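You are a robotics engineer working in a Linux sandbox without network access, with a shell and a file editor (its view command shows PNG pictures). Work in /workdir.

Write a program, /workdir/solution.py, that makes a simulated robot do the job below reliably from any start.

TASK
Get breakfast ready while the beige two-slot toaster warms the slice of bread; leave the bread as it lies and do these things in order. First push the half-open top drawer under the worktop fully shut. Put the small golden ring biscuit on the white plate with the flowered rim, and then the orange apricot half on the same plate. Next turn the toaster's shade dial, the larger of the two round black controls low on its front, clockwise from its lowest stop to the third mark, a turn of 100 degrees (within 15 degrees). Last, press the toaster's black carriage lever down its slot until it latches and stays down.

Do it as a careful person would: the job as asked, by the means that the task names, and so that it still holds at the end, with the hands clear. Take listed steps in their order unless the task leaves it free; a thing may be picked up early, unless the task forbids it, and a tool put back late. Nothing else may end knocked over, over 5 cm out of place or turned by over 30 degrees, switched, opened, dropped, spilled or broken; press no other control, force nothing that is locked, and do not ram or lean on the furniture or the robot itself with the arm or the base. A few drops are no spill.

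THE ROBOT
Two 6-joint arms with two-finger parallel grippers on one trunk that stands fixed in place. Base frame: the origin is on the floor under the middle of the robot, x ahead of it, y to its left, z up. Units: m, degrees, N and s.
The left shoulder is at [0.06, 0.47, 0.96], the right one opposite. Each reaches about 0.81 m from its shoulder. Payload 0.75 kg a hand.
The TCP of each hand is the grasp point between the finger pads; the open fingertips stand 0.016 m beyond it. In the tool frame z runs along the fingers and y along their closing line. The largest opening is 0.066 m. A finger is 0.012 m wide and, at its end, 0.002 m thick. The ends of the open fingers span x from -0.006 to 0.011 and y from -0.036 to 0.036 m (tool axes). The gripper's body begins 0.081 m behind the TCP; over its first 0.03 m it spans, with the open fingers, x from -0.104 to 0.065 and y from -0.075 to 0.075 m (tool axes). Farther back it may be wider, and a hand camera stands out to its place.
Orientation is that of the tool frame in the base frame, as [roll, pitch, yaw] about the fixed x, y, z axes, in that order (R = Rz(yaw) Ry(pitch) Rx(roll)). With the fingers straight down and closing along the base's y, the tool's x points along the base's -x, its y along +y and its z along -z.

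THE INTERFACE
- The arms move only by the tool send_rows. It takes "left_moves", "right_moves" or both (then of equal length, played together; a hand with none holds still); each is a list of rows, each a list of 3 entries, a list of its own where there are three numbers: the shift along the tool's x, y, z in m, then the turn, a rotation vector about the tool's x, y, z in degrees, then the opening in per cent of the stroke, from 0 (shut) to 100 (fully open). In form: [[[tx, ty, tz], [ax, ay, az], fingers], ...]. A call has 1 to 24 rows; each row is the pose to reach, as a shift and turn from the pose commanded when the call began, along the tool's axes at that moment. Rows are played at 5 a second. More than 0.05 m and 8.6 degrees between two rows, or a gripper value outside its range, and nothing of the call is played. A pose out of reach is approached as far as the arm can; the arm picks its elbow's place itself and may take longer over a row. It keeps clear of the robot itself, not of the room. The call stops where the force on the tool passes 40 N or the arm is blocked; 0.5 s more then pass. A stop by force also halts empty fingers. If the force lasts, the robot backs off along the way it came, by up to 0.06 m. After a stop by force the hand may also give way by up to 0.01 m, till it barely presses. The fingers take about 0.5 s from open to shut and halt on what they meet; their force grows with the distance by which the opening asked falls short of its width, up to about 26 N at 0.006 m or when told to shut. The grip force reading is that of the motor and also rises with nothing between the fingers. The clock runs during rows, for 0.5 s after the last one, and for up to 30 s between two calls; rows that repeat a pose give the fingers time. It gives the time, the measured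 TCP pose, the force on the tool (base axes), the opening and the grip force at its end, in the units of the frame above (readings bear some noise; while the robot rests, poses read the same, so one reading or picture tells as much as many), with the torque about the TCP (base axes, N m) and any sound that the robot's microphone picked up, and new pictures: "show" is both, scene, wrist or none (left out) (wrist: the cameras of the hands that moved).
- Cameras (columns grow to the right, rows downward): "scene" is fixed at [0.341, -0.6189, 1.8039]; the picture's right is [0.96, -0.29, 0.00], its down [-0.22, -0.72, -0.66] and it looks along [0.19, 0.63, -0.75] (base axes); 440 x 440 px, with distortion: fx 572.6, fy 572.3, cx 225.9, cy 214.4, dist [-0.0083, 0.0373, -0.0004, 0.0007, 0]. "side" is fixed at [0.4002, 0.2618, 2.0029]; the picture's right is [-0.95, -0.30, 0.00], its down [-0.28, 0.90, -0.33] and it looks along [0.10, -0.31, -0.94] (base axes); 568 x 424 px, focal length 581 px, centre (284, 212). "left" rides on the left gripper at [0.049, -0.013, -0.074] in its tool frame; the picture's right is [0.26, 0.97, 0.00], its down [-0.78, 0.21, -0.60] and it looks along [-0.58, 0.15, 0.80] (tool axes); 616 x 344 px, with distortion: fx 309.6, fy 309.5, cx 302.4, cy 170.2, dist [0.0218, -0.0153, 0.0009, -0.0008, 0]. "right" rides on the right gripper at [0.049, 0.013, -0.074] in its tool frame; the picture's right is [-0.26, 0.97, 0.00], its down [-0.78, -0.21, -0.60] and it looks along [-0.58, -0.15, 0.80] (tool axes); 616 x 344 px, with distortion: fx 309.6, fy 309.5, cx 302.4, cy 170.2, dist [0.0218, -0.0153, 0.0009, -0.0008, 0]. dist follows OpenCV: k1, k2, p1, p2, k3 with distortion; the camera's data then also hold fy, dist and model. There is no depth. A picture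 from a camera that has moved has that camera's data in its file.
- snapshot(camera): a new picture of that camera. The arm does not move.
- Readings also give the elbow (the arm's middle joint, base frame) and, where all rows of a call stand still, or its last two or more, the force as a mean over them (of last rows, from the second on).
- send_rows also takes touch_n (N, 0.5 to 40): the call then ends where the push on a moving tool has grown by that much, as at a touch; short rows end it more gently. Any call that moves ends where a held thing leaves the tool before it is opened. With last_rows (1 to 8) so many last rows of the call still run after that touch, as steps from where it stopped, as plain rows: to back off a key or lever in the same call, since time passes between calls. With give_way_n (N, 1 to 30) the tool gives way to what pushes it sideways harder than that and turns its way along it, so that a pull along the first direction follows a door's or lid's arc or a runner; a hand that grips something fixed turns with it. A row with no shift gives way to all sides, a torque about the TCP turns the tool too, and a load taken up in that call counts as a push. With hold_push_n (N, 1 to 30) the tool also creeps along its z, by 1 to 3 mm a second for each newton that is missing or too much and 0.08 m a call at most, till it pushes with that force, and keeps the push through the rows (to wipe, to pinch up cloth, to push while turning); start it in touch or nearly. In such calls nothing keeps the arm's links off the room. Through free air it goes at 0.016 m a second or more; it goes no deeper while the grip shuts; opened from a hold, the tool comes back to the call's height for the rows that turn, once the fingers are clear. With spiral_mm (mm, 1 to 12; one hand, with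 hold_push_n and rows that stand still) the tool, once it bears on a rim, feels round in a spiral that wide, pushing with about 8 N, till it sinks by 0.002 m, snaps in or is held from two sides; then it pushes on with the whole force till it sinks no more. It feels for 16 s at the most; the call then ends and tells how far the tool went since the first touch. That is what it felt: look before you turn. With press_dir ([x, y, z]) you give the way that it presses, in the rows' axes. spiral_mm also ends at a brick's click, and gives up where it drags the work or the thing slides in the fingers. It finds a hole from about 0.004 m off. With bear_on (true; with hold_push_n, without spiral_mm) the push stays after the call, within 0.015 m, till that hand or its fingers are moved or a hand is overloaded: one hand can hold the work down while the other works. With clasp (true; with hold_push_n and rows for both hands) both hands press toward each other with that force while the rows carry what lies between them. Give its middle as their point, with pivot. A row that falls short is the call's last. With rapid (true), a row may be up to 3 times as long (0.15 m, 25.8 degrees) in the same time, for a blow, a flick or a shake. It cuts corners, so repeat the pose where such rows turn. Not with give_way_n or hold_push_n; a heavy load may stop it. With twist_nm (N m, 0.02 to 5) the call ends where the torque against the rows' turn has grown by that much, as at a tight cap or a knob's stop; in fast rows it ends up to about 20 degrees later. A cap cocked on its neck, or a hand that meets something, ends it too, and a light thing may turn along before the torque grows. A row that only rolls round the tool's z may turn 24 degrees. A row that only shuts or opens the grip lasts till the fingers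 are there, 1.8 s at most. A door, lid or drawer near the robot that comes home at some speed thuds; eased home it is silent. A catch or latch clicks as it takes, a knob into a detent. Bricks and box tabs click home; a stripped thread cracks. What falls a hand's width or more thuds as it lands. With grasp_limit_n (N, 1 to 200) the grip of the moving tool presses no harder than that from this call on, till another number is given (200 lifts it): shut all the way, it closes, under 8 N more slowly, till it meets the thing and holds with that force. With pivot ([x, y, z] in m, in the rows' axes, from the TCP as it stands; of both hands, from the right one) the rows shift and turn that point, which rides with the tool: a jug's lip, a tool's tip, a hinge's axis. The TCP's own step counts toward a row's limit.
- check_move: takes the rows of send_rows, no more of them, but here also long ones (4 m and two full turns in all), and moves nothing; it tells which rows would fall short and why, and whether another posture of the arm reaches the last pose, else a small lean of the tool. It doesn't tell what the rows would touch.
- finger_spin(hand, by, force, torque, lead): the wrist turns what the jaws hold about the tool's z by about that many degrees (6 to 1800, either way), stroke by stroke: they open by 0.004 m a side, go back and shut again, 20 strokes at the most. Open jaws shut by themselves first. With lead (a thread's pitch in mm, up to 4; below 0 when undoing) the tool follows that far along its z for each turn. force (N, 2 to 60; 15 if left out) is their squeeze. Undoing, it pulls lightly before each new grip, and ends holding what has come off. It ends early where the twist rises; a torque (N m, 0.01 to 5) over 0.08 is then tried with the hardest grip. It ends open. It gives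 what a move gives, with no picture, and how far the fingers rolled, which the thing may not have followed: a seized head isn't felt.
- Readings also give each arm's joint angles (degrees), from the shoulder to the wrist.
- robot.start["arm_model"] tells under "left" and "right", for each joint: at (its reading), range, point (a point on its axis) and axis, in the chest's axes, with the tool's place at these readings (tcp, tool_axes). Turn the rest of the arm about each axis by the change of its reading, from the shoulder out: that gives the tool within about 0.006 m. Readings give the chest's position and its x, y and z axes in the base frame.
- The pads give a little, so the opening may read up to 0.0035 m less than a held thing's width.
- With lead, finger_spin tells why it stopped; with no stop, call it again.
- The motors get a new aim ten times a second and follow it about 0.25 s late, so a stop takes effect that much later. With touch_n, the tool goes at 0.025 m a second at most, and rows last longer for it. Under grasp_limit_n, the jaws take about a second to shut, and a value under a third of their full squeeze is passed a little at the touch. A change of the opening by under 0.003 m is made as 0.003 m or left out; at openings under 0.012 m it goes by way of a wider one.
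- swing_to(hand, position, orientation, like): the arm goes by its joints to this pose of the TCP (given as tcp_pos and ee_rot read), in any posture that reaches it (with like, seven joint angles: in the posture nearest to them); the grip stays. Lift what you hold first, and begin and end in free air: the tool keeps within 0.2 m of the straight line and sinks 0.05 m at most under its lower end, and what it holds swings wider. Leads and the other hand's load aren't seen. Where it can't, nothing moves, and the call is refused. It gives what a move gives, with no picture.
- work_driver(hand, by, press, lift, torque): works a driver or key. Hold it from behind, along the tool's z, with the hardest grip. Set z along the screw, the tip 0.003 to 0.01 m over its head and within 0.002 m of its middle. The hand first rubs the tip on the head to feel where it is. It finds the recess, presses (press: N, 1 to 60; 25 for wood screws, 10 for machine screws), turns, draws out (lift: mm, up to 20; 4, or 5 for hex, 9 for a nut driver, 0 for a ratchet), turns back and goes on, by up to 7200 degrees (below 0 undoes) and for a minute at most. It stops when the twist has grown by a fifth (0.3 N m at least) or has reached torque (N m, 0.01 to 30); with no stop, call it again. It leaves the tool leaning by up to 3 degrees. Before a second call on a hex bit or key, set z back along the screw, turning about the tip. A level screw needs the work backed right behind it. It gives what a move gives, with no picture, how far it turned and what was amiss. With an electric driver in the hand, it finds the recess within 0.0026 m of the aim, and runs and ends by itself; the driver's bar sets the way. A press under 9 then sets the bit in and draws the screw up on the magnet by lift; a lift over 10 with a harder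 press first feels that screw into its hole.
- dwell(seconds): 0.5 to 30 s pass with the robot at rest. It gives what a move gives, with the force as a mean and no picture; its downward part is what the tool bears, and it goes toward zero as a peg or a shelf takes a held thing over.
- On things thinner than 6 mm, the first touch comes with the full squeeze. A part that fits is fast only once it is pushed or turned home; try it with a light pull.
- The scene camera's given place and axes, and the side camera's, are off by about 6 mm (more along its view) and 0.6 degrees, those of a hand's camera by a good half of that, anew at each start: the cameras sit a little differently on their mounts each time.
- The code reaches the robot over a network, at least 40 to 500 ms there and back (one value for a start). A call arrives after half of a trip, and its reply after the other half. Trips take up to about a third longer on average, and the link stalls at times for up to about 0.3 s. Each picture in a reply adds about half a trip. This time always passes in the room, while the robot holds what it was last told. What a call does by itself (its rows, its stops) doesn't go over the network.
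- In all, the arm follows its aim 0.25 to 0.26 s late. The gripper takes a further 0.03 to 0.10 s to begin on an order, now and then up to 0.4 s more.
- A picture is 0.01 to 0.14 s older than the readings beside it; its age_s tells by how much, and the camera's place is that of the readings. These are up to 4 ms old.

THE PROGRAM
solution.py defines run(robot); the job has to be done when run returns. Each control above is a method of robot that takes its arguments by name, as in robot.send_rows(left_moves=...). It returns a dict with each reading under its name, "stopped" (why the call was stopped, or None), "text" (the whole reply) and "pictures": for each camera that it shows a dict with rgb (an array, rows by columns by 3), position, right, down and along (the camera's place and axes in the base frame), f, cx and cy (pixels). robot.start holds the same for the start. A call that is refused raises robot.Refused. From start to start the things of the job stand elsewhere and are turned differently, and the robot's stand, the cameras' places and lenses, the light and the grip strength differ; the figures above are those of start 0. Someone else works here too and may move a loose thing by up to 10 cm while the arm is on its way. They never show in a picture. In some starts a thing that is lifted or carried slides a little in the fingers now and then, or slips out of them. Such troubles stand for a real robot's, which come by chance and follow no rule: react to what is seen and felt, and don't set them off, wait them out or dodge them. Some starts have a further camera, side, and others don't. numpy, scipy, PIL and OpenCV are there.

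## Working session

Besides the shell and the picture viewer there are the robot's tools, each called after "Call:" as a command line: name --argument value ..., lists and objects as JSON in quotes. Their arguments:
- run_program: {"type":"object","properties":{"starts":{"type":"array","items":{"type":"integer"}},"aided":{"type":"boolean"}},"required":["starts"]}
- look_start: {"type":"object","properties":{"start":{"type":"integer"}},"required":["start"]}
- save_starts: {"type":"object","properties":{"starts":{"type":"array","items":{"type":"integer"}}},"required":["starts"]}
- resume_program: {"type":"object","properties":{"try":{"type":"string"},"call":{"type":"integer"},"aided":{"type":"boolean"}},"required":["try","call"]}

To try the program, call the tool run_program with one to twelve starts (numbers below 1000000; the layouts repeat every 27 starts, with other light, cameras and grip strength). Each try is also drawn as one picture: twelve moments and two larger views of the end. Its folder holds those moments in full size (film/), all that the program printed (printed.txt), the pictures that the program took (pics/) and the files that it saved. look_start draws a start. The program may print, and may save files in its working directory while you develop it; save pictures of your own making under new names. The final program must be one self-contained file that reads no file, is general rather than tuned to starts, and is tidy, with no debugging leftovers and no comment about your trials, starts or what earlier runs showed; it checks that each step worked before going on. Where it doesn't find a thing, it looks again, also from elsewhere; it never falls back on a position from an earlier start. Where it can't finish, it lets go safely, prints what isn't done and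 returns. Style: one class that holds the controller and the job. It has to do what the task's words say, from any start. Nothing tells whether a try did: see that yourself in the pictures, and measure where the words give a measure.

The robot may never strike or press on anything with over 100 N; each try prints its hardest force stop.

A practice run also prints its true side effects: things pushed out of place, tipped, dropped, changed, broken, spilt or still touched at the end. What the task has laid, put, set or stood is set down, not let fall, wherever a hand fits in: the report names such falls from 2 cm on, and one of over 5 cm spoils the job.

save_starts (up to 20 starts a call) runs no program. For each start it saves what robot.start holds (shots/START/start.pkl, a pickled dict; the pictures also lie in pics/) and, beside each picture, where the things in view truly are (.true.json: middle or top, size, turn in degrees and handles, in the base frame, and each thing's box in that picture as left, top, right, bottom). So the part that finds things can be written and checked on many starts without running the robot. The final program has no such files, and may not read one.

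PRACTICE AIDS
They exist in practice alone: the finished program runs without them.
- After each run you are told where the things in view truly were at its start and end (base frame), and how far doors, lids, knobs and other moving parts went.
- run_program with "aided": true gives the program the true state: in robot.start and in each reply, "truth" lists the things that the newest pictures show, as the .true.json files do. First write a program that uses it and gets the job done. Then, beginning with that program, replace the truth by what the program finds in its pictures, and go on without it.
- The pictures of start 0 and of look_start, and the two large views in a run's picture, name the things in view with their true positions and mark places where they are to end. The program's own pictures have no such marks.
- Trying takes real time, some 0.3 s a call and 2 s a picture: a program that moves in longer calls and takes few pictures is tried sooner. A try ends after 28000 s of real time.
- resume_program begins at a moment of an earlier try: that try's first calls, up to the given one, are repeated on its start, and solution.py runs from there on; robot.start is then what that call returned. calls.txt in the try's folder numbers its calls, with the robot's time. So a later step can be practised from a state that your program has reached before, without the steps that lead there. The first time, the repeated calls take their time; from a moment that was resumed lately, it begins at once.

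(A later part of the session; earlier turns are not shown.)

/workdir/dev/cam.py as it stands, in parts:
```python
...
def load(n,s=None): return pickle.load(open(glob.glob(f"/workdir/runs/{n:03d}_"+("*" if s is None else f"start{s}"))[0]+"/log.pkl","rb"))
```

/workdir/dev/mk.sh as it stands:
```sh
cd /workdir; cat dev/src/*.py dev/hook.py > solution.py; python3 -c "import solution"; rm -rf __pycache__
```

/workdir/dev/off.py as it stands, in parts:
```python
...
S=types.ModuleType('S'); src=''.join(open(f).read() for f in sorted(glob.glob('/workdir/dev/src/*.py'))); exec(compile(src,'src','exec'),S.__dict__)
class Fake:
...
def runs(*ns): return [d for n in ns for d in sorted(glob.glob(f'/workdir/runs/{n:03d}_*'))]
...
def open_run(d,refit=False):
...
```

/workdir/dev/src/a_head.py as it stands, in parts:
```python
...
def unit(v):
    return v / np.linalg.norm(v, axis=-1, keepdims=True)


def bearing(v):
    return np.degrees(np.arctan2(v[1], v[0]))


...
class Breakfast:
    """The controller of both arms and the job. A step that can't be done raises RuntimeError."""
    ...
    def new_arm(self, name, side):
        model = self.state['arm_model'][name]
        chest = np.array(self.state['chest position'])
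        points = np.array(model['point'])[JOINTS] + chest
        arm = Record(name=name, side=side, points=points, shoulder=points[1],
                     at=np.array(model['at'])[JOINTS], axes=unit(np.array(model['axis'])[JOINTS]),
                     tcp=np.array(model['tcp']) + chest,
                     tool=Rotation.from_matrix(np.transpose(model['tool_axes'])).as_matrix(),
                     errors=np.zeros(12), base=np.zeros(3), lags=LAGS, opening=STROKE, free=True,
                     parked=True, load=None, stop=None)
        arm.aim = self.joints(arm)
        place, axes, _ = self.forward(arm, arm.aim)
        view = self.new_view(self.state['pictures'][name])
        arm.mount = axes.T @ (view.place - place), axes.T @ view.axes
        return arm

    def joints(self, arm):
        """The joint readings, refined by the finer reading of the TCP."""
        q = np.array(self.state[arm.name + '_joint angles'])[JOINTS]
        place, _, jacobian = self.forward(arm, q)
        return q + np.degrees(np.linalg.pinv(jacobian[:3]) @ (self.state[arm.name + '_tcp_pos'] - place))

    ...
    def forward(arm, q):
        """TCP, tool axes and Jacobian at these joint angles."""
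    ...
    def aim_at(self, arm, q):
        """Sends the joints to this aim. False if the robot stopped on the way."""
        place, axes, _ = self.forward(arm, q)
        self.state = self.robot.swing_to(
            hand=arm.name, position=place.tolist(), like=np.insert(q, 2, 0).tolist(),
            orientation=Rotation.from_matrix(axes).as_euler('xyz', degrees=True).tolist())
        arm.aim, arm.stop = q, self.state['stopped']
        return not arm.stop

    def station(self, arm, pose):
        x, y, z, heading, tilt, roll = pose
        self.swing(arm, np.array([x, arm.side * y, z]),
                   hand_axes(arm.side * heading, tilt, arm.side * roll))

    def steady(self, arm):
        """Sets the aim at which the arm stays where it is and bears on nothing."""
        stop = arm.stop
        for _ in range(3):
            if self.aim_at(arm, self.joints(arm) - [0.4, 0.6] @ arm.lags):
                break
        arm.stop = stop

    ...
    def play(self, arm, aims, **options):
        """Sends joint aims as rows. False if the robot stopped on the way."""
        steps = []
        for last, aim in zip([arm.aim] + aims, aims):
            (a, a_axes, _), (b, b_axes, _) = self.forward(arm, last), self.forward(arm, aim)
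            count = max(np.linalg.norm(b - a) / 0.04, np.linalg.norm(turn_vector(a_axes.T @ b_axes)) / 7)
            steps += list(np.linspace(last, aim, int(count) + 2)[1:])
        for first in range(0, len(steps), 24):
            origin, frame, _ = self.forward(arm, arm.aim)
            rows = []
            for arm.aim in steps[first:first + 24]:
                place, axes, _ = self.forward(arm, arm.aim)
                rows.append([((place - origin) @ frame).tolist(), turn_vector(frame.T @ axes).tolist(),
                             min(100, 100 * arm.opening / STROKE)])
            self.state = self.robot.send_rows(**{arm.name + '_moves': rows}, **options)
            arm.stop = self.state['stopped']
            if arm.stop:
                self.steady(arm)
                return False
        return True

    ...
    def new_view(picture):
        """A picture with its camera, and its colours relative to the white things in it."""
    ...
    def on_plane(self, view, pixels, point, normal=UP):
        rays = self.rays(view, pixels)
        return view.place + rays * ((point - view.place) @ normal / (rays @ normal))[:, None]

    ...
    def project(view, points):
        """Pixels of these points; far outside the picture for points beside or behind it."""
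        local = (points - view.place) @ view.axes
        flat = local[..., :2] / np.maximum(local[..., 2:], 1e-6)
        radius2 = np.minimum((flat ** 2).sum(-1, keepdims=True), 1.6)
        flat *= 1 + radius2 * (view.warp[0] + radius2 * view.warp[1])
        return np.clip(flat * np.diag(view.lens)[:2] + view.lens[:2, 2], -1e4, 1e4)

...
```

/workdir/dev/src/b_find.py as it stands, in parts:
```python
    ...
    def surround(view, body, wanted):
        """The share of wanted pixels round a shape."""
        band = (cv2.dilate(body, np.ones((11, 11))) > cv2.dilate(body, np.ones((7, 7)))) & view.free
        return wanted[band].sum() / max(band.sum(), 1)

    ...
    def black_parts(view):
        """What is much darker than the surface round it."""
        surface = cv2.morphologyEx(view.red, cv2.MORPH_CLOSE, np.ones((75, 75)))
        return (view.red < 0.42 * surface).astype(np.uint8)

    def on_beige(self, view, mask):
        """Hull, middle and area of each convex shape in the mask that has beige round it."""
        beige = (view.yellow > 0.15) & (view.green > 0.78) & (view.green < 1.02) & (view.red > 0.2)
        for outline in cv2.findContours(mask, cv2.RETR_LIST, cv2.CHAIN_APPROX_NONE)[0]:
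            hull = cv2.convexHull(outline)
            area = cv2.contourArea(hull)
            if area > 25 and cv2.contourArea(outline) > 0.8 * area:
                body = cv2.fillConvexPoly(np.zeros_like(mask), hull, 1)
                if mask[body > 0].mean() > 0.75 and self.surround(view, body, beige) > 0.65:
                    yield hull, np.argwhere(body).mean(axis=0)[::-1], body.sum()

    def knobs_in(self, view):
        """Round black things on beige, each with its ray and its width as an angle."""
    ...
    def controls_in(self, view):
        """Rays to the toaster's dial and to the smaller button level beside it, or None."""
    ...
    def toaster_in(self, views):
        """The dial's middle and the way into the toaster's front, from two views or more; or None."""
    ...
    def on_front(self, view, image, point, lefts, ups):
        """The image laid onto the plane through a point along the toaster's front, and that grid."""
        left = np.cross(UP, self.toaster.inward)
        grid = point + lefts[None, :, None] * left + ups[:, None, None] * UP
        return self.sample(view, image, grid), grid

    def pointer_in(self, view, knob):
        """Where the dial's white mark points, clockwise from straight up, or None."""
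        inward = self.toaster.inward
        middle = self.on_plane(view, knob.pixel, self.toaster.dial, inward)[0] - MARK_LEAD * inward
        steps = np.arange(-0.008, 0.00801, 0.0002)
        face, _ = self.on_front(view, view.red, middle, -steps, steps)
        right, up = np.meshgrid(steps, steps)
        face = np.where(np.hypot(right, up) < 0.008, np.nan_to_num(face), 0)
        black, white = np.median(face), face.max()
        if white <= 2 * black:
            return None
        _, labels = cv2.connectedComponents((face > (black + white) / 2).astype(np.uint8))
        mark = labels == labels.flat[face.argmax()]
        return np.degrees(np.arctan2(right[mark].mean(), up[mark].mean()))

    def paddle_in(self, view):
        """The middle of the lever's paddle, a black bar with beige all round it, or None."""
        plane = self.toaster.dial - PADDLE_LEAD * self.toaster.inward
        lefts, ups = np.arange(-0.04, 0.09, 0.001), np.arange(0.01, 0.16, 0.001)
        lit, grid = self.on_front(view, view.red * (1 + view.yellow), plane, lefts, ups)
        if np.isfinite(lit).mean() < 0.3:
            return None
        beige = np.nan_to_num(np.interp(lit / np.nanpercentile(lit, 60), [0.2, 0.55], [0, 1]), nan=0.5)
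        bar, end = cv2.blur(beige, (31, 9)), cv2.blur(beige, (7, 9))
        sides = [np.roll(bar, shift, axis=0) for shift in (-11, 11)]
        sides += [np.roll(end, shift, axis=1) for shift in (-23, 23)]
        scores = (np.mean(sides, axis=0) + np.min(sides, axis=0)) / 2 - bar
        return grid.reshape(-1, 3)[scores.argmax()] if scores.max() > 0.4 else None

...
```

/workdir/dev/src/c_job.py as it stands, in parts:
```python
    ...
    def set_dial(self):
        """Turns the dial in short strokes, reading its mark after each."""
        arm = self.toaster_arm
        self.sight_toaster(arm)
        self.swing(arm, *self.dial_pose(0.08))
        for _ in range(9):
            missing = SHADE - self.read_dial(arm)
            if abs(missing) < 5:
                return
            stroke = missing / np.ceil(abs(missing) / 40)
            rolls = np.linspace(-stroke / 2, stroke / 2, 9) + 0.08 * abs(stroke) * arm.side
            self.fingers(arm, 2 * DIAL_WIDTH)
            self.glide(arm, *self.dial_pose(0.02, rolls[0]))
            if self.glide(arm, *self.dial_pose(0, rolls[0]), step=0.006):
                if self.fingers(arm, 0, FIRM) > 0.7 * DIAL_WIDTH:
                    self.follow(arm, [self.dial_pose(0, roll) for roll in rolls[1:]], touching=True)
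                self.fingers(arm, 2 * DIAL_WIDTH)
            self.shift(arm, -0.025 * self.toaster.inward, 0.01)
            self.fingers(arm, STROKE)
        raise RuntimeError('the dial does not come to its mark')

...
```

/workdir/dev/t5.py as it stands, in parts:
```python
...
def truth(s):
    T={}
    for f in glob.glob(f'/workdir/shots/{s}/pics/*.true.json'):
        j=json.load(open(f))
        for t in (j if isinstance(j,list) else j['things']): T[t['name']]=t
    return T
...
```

```bash
cd /workdir/dev; python3 - <<'E'
from off import *
j,V,T,L=open_run('../runs/022_start22')
a=j.right; q0=j.joints(a)
class R:
    Refused=Exception
    def swing_to(s,**k): print(k); s.k=k; raise SystemExit
j.robot=r=R()
try: j.station(a,S.PARK)
except SystemExit: pass
q1=np.array(r.k['like'])[S.JOINTS]
for q in np.linspace(q0,q1,9): print(q.round(0),j.forward(a,q)[0].round(3))
# previous parks
for nm,kw,rep,info in L:
    if nm=='swing_to' and 'park' in info[0] and 'steady' not in info[0] and kw['hand']=='right': print(np.round(kw['like'],1),np.round(kw['position'],3),np.round(kw['orientation'],1),rep['text'][-100:].replace('\n','|'))
E
python3 t40.py 22 | cut -c1-160 | head -30
```

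```text
{'hand': 'right', 'position': [0.29665732546116075, -0.47468894067398054, 1.1502786402636984], 'like': [1.134731113050691, -24.105413852040982, 0.0, 96.47706103510637, -2.7237009079497625, 102.25314401401596, 1.5986678207781893], 'orientation': [-177.55189675445922, 5.500891596759091, 178.90869208859658]}
[ 42.  26.  84. -64.  36.  84.] [ 0.576 -0.144  1.001]
[ 37.  19.  85. -56.  44.  74.] [ 0.58  -0.222  1.034]
[ 32.  13.  87. -49.  52.  64.] [ 0.567 -0.294  1.06 ]
[ 27.   7.  89. -41.  61.  53.] [ 0.539 -0.356  1.08 ]
[ 22.   1.  90. -33.  69.  43.] [ 0.5   -0.406  1.097]
[ 17.  -5.  92. -26.  77.  33.] [ 0.453 -0.441  1.111]
[ 11. -12.  93. -18.  86.  22.] [ 0.403 -0.464  1.124]
[  6. -18.  95. -10.  94.  12.] [ 0.35  -0.474  1.137]
[  1. -24.  96.  -3. 102.   2.] [ 0.297 -0.475  1.15 ]
[  1.1 -24.1   0.   96.5  -2.7 102.3   1.6] [ 0.297 -0.475  1.15 ] [-177.6    5.5  178.9]  position: [0.0001, -0.0001, 0.9599]|chest axes: [[1.0, 0.0, 0.0], [0.0, 1.0, 0.0], [0.0, 0.0, 1.0]]
[  1.1 -24.1   0.   96.5  -2.7 102.3   1.6] [ 0.297 -0.475  1.15 ] [-177.6    5.5  178.9]  position: [0.0001, -0.0001, 0.9599]|chest axes: [[1.0, 0.0, 0.0], [0.0, 1.0, 0.0], [0.0, 0.0, 1.0]]
('park', 'open') 45 dz mean 0.3 sd 0.4 min -0.6 max 1.4 dq [-0.02 -0.03  0.03] [0.02 0.05 0.15]
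('pick', 'shut') 33 dz mean 0.7 sd 0.6 min -1.3 max 2.0 dq [-0.04 -0.   -0.06] [0.05 0.18 0.23]
('press_lever', 'open') 11 dz mean -0.2 sd 0.3 min -0.5 max 0.2 dq [-0.   -0.04 -0.05] [0.02 0.03 0.19]
('press_lever', 'shut') 11 dz mean 0.6 sd 0.7 min -0.5 max 2.5 dq [-0.04 -0.03  0.14] [0.02 0.06 0.14]
('put', 'open') 33 dz mean 0.5 sd 1.1 min -1.1 max 4.1 dq [-0.01 -0.07  0.03] [0.05 0.28 0.31]
('set_dial', 'open') 141 dz mean 0.5 sd 0.6 min -0.9 max 2.1 dq [-0.01 -0.04 -0.  ] [0.02 0.06 0.13]
('set_dial', 'shut') 47 dz mean 0.3 sd 1.1 min -3.8 max 3.8 dq [-0.03  0.03 -0.07] [0.04 0.19 0.16]
      start12 245 [ 1.4 -2.7 -3.8] [-0.3  0.1  0.6 -0.4 -0.5  0.5] [-0.2  2.   0.5  0.3  0.   0. ]
      start16 264 [0.1 0.9 3.8] [ 0.1 -0.  -0.6  0.3  0.3 -0.4] [ 0.   1.7  0.   0.5  0.4 -0.3]
('shut_drawer', 'shut') 12 dz mean 1.4 sd 0.4 min 0.7 max 2.1 dq [-0.12 -0.15  0.  ] [0.07 0.04 0.11]
```

```bash
cd /workdir/dev; cat > t46.py <<'E'
from off import *
# cache dial views
out=[]
for d in runs(*map(int,sys.argv[1:])):
    j,V,T,L=open_run(d)
    vs=[v for v in V['right'] if v.tags[-1]=='set_dial' or 'set_dial' in v.tags]
    far=[v for v in vs if 'sight_toaster' in v.tags][:3]; t=j.toaster_in(far)
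    for v in vs:
        if 'read_dial' in v.tags and 'sight_toaster' not in v.tags:
            out.append(dict(run=d[-11:],i=v.i,pic=L[v.i][2]['pictures']['right'],place=v.place,axes=v.axes,free=np.packbits(v.free),dial=t.dial,inward=t.inward,true=v.truth['toaster browning dial']))
pickle.dump(out,open('DV.pkl','wb')); print(len(out),out[0]['true'])
E
python3 t46.py 20 21 22; cat > t47.py <<'E'
from off import *
import collections
DV=pickle.load(open('DV.pkl','rb')); L=pickle.load(open(runs(20)[0]+'/log.pkl','rb')); j=S.Breakfast(Fake(L))
def view(e):
    v=j.new_view(e['pic']); v.place,v.axes=e['place'],e['axes']; v.free=np.unpackbits(e['free'])[:v.red.size].reshape(v.red.shape)>0; return v
if __name__=='__main__':
  R=collections.defaultdict(list); E=[]
  for n,e in enumerate(DV):
    v=view(e); j.toaster=S.Record(dial=e['dial'],inward=e['inward']); a=None
    for k in j.knobs_in(v):
        p=j.on_plane(v,k.pixel,e['dial'],e['inward'])[0]
        if np.linalg.norm(p-e['dial'])<.015: j.toaster.dial=p; a=j.pointer_in(v,k)
    t=e['true']['now']; R[e['run']].append('%d:%.0f/%s'%(n,t,'%+.1f'%(a-t) if a is not None else None)); E.append((t,a-t if a is not None else np.nan))
  for r,x in R.items(): print(r,*x)
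  E=np.array(E)
  for t in (0,33,67,100): m=np.abs(E[:,0]-t)<12; print(t,m.sum(),np.nanmean(E[m,1]).round(1),np.nanstd(E[m,1]).round(1))
E
python3 t47.py
```

```text
110 {'name': 'toaster browning dial', 'centre': [0.692, -0.15, 0.948], 'handles': [[0.691, -0.15, 0.948]], 'moves': 'turns', 'axis': [1.0, 0.0, 0.0], 'pivot': [0.698, -0.15, 0.948], 'now': 0.0, 'shut_open': [0.0, 250.0]}
/020_start2 0:0/-2.7 1:34/-3.5 2:70/-3.6 3:100/-2.8
021_start10 4:0/-2.6 5:34/-4.2 6:70/-4.8 7:100/-2.1
021_start11 8:0/-2.8 9:34/-4.2 10:69/-4.9 11:100/-3.4
021_start12 12:0/-2.4 13:31/-4.0 14:67/-5.5 15:101/-6.1 16:100/-4.9
021_start13 17:0/-1.8 18:30/-4.5 19:68/-6.8 20:100/-4.3
021_start14 21:0/-1.6 22:34/-3.2 23:69/-4.4 24:100/-4.1
021_start16 25:0/-1.7 26:0/-2.0 27:21/-3.7 28:50/-5.8 29:77/-4.3 30:100/-3.9
/021_start5 31:0/-3.1 32:34/-4.9 33:69/-4.9 34:101/-2.2
/021_start6 35:0/+0.0 36:33/-3.5 37:69/-4.4 38:100/-2.2
/021_start7 39:0/-2.7 40:36/-4.1 41:70/-5.5 42:100/-4.3
/021_start8 43:0/-0.9 44:32/-4.2 45:68/-5.1 46:101/-3.5
/021_start9 47:0/-1.6 48:33/-4.6 49:69/-2.9 50:100/-3.8
022_start10 51:0/-1.7 52:33/-5.2 53:70/-5.5 54:100/-5.0 55:100/-3.2
022_start12 56:0/-2.7 57:34/-4.4 58:70/-6.9 59:100/-4.5
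022_start15 60:0/-2.3 61:34/-3.2 62:70/-4.3 63:100/None 64:100/-1.9
022_start16 65:0/-1.8 66:21/-4.2 67:50/-6.2 68:78/-6.8 69:101/-6.4 70:100/-6.0 71:100/-4.5
022_start18 72:0/-2.2 73:34/-4.1 74:69/-6.1 75:100/-5.0
022_start19 76:0/-1.8 77:29/-3.5 78:67/-4.3 79:100/-3.0
022_start21 80:0/-1.2 81:33/-4.4 82:70/-5.5 83:100/-4.7
022_start22 84:0/-2.1 85:34/-5.3 86:71/-7.3 87:99/-5.8 88:100/-5.7 89:100/-6.2 90:100/-5.7 91:100/-5.2 92:100/-7.1
022_start23 93:0/-2.9 94:34/-4.6 95:70/-6.1 96:100/-5.0 97:100/-2.5
022_start24 98:0/-1.3 99:33/-3.7 100:67/-3.9 101:100/-4.2
022_start25 102:0/-3.7 103:30/-6.3 104:68/-6.5 105:100/-5.5
022_start26 106:0/-1.9 107:34/-3.4 108:69/-4.2 109:100/-3.4
0 25 -2.1 0.8
33 24 -4.2 0.7
67 24 -5.2 1.1
100 35 -4.4 1.4
```

```bash
cd /workdir/dev; python3 - <<'E'
from t47 import *
ims=[]
for n in (84,85,86,92,63,64,6,37):
    e=DV[n]; v=view(e); p=j.project(v,e['dial'][None])[0].round().astype(int)
    ks=j.knobs_in(v); k=min(ks,key=lambda k:np.linalg.norm(k.pixel-p)) if ks else None
    c=v.raw[p[1]-45:p[1]+45,p[0]-45:p[0]+45]; c=cv2.resize((255*(c/255.)**.6).astype(np.uint8),None,fx=3,fy=3,interpolation=cv2.INTER_CUBIC)
    b=cv2.resize(j.black_parts(v)[p[1]-45:p[1]+45,p[0]-45:p[0]+45],None,fx=3,fy=3,interpolation=cv2.INTER_NEAREST)
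    cv2.drawContours(c,cv2.findContours(b,cv2.RETR_LIST,cv2.CHAIN_APPROX_NONE)[0],-1,(0,255,0),1)
    if k: cv2.circle(c,tuple(((k.pixel-p+45.5)*3).astype(int)),2,(255,0,0),-1)
    ims.append(c)
cv2.imwrite('a.png',np.vstack([np.hstack(ims[:4]),np.hstack(ims[4:])])[...,::-1])
E
```

```text
(no output)
```

View /workdir/dev/a.png

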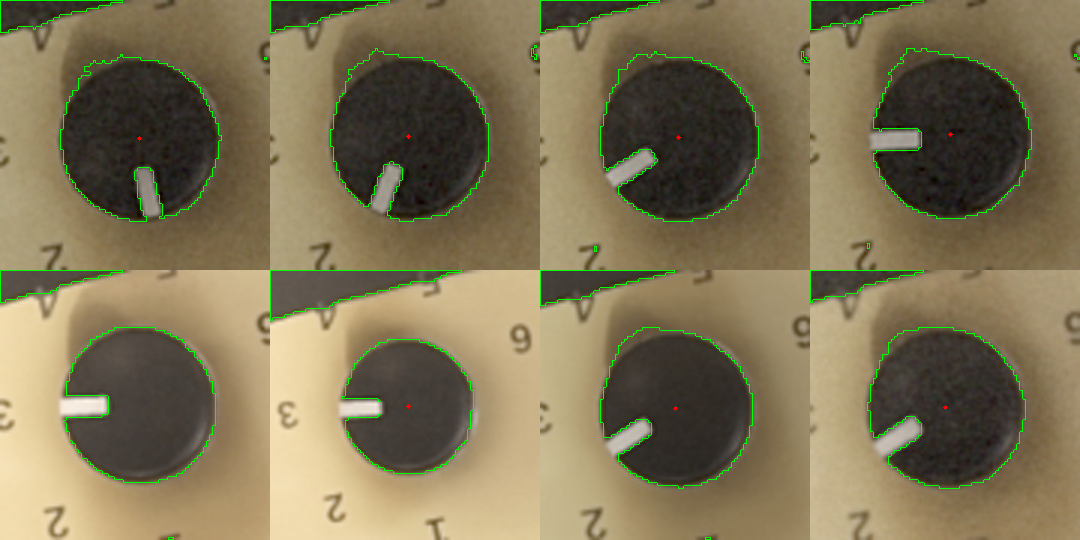

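```bash
cd /workdir/dev; python3 - <<'E'
s=open('src/b_find.py').read()
i=s.index("        steps = np.arange(-0.008, 0.00801"); j=s.index("    def paddle_in")
s=s[:i]+'''        steps = np.arange(-0.01, 0.01001, 0.0002)
        face, _ = self.on_front(view, view.red * (1 - view.yellow), middle, -steps, steps)
        right, up = np.meshgrid(steps, steps)
        face = np.where(np.hypot(right, up) < 0.0098, np.nan_to_num(face), 0)
        core = np.where(np.hypot(right, up) < 0.008, face, 0)
        black, white = np.median(face), core.max()
        if white <= 2 * black:
            return None
        _, labels = cv2.connectedComponents((face > (black + white) / 2).astype(np.uint8))
        mark = np.stack([up, right], axis=-1)[labels == labels.flat[core.argmax()]]
        outward, along = unit(mark.mean(axis=0)), np.linalg.eigh(np.cov(mark.T))[1][:, 1]
        return bearing(along * np.sign(along @ outward))

'''+s[j:]
open('src/b_find.py','w').write(s)
E
python3 t47.py | tail -14; python3 - <<'E'
import os; os.chdir('/workdir/dev')
import sys; sys.path.insert(0,'.')
from t47 import *
v=view(DV[63]); m=j.black_parts(v); p=j.project(v,DV[63]['dial'][None])[0]
beige = (v.yellow > 0.15) & (v.green > 0.78) & (v.green < 1.02) & (v.red > 0.2)
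for o in cv2.findContours(m, cv2.RETR_LIST, cv2.CHAIN_APPROX_NONE)[0]:
    h=cv2.convexHull(o)
    if cv2.pointPolygonTest(h,tuple(p),False)>0:
        b=cv2.fillConvexPoly(np.zeros_like(m),h,1); band=(cv2.dilate(b, np.ones((11, 11))) > cv2.dilate(b, np.ones((7, 7)))) & v.free
        print(cv2.contourArea(o)/cv2.contourArea(h),m[b>0].mean(),j.surround(v,b,beige),np.percentile(v.yellow[band],[10,50,90]),np.percentile(v.green[band],[10,50,90]))
E
```

```text
022_start15 60:0/+1.2 61:34/+0.9 62:70/+0.6 63:100/None 64:100/+0.4
022_start16 65:0/+0.2 66:21/-0.4 67:50/+0.8 68:78/+0.2 69:101/+1.4 70:100/+0.9 71:100/-0.0
022_start18 72:0/-2.0 73:34/-1.3 74:69/+1.0 75:100/+0.4
022_start19 76:0/-0.1 77:29/+2.1 78:67/+0.4 79:100/+1.0
022_start21 80:0/-1.4 81:33/+0.4 82:70/+0.6 83:100/+0.6
022_start22 84:0/+0.1 85:34/+0.4 86:71/+0.6 87:99/+0.9 88:100/+1.0 89:100/+0.7 90:100/+1.1 91:100/-0.1 92:100/+1.0
022_start23 93:0/+0.4 94:34/+1.4 95:70/+1.2 96:100/+1.1 97:100/+0.9
022_start24 98:0/-1.5 99:33/+0.1 100:67/+0.2 101:100/-0.1
022_start25 102:0/-0.1 103:30/-0.6 104:68/-0.1 105:100/-0.8
022_start26 106:0/-0.1 107:34/+0.7 108:69/+1.3 109:100/+1.6
0 25 -0.3 1.3
33 24 0.5 0.8
67 24 0.7 0.6
100 35 0.7 0.6
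0.9298713904392137 0.9368568755846586 0.47478991596638653 [0.42490816 0.47751066 0.50067124] [0.75610638 0.77875546 0.83309051]
```

```bash
cd /workdir/dev; python3 - <<'E'
def sub(f,a,b):
    s=open(f).read(); assert s.count(a)==1,(f,a,s.count(a))
    open(f,'w').write(s.replace(a,b))
A,B,C='src/a_head.py','src/b_find.py','src/c_job.py'
sub(B,"(view.green > 0.78)","(view.green > 0.7)")
sub(B,"        outward, along = unit(mark.mean(axis=0)), np.linalg.eigh(np.cov(mark.T))[1][:, 1]\n        return bearing(along * np.sign(along @ outward))\n",
"""        if len(mark) < 50:
            return None
        along = np.linalg.eigh(np.cov(mark.T))[1][:, 1]
        outward = along @ unit(mark.mean(axis=0))
        return bearing(along * outward) if abs(outward) > 0.9 else None
""")
sub(C,"if abs(missing) < 5:","if abs(missing) < 6:")
sub(A,'''        self.state = self.robot.swing_to(
            hand=arm.name, position=place.tolist(), like=np.insert(q, 2, 0).tolist(),
            orientation=Rotation.from_matrix(axes).as_euler('xyz', degrees=True).tolist())
''','''        try:
            self.state = self.robot.swing_to(
                hand=arm.name, position=place.tolist(), like=np.insert(q, 2, 0).tolist(),
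                orientation=Rotation.from_matrix(axes).as_euler('xyz', degrees=True).tolist())
        except self.robot.Refused:
            return self.play(arm, [q])
''')
sub(A,'''        arm.aim, arm.stop = q, self.state['stopped']
        return not arm.stop
''','''        arm.stop = self.state['stopped']
        arm.aim = self.joints(arm) if arm.stop else q
        return not arm.stop
''')
sub(A,'''            if arm.stop:
                self.steady(arm)
''','''            if arm.stop:
                arm.aim = self.joints(arm)
                self.steady(arm)
''')
E
python3 t47.py | tail -4; cat > t48.py <<'E'
from off import *
for d in runs(*map(int,sys.argv[1:])):
    j,V,T,L=open_run(d); tr=np.array([t for _,_,rep,_ in L for t in rep.get('truth',[]) if t['name']=='toaster browning dial'][0]['centre']); o=[d[-8:]]
    for a in j.arms:
        n=sum(j.controls_in(v) is not None for v in a.views); t=j.toaster_in(a.views); o+=[a.name[0],n,None if t is None else ((t.dial-tr)*1e3).round(),None if t is None else round(S.bearing(t.inward))]
    far=[v for v in V['right'] if 'sight_toaster' in v.tags]
    o+=['close',sum(j.controls_in(v) is not None for v in far),len(far)]
    print(*o)
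E
python3 t48.py 21 22
```

```text
0 25 -0.3 1.3
33 24 0.5 0.8
67 24 0.7 0.6
100 35 0.7 0.6
_start10 l 0 None None r 3 [ 4. -0. -1.] 0 close 9 9
_start11 l 0 None None r 3 [ 3.  2. -0.] 0 close 9 9
_start12 l 0 None None r 3 [4. 1. 0.] 0 close 9 9
_start13 l 0 None None r 3 [3. 0. 0.] 0 close 9 9
_start14 l 0 None None r 3 [-1. -1. -1.] 0 close 9 9
_start15 l 0 None None r 3 [-2.  0.  0.] 1 close 0 0
_start16 l 0 None None r 3 [5. 1. 1.] 0 close 9 9
1_start5 l 0 None None r 3 [ 2. -0. -2.] 0 close 9 9
1_start6 l 0 None None r 2 [ 3.  1. -3.] 3 close 9 9
1_start7 l 0 None None r 2 [-1.  1. -5.] 0 close 9 9
1_start8 l 0 None None r 2 [-2.  0. -1.] 0 close 9 9
1_start9 l 0 None None r 3 [ 3.  0. -0.] 0 close 9 9
_start10 l 0 None None r 3 [ 4. -0. -0.] 0 close 9 9
_start12 l 0 None None r 3 [4. 1. 0.] 0 close 9 9
_start15 l 0 None None r 3 [-3.  0.  1.] 0 close 12 12
_start16 l 0 None None r 3 [6. 1. 0.] 0 close 9 9
_start18 l 0 None None r 3 [ 3. -2. -1.] 0 close 9 9
_start19 l 0 None None r 3 [6. 1. 0.] 0 close 9 9
_start21 l 0 None None r 4 [ 5.  1. -1.] 0 close 9 9
_start22 l 0 None None r 3 [10.  0. -5.] 1 close 3 3
_start23 l 0 None None r 3 [2. 2. 1.] 1 close 7 9
_start24 l 0 None None r 3 [ 2.  0. -2.] 1 close 9 9
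_start25 l 0 None None r 3 [ 5.  1. -4.] 0 close 9 9
_start26 l 0 None None r 4 [1. 1. 0.] 1 close 9 9
```

```bash
cd /workdir/dev; sh mk.sh
```

```text
(no output)
```

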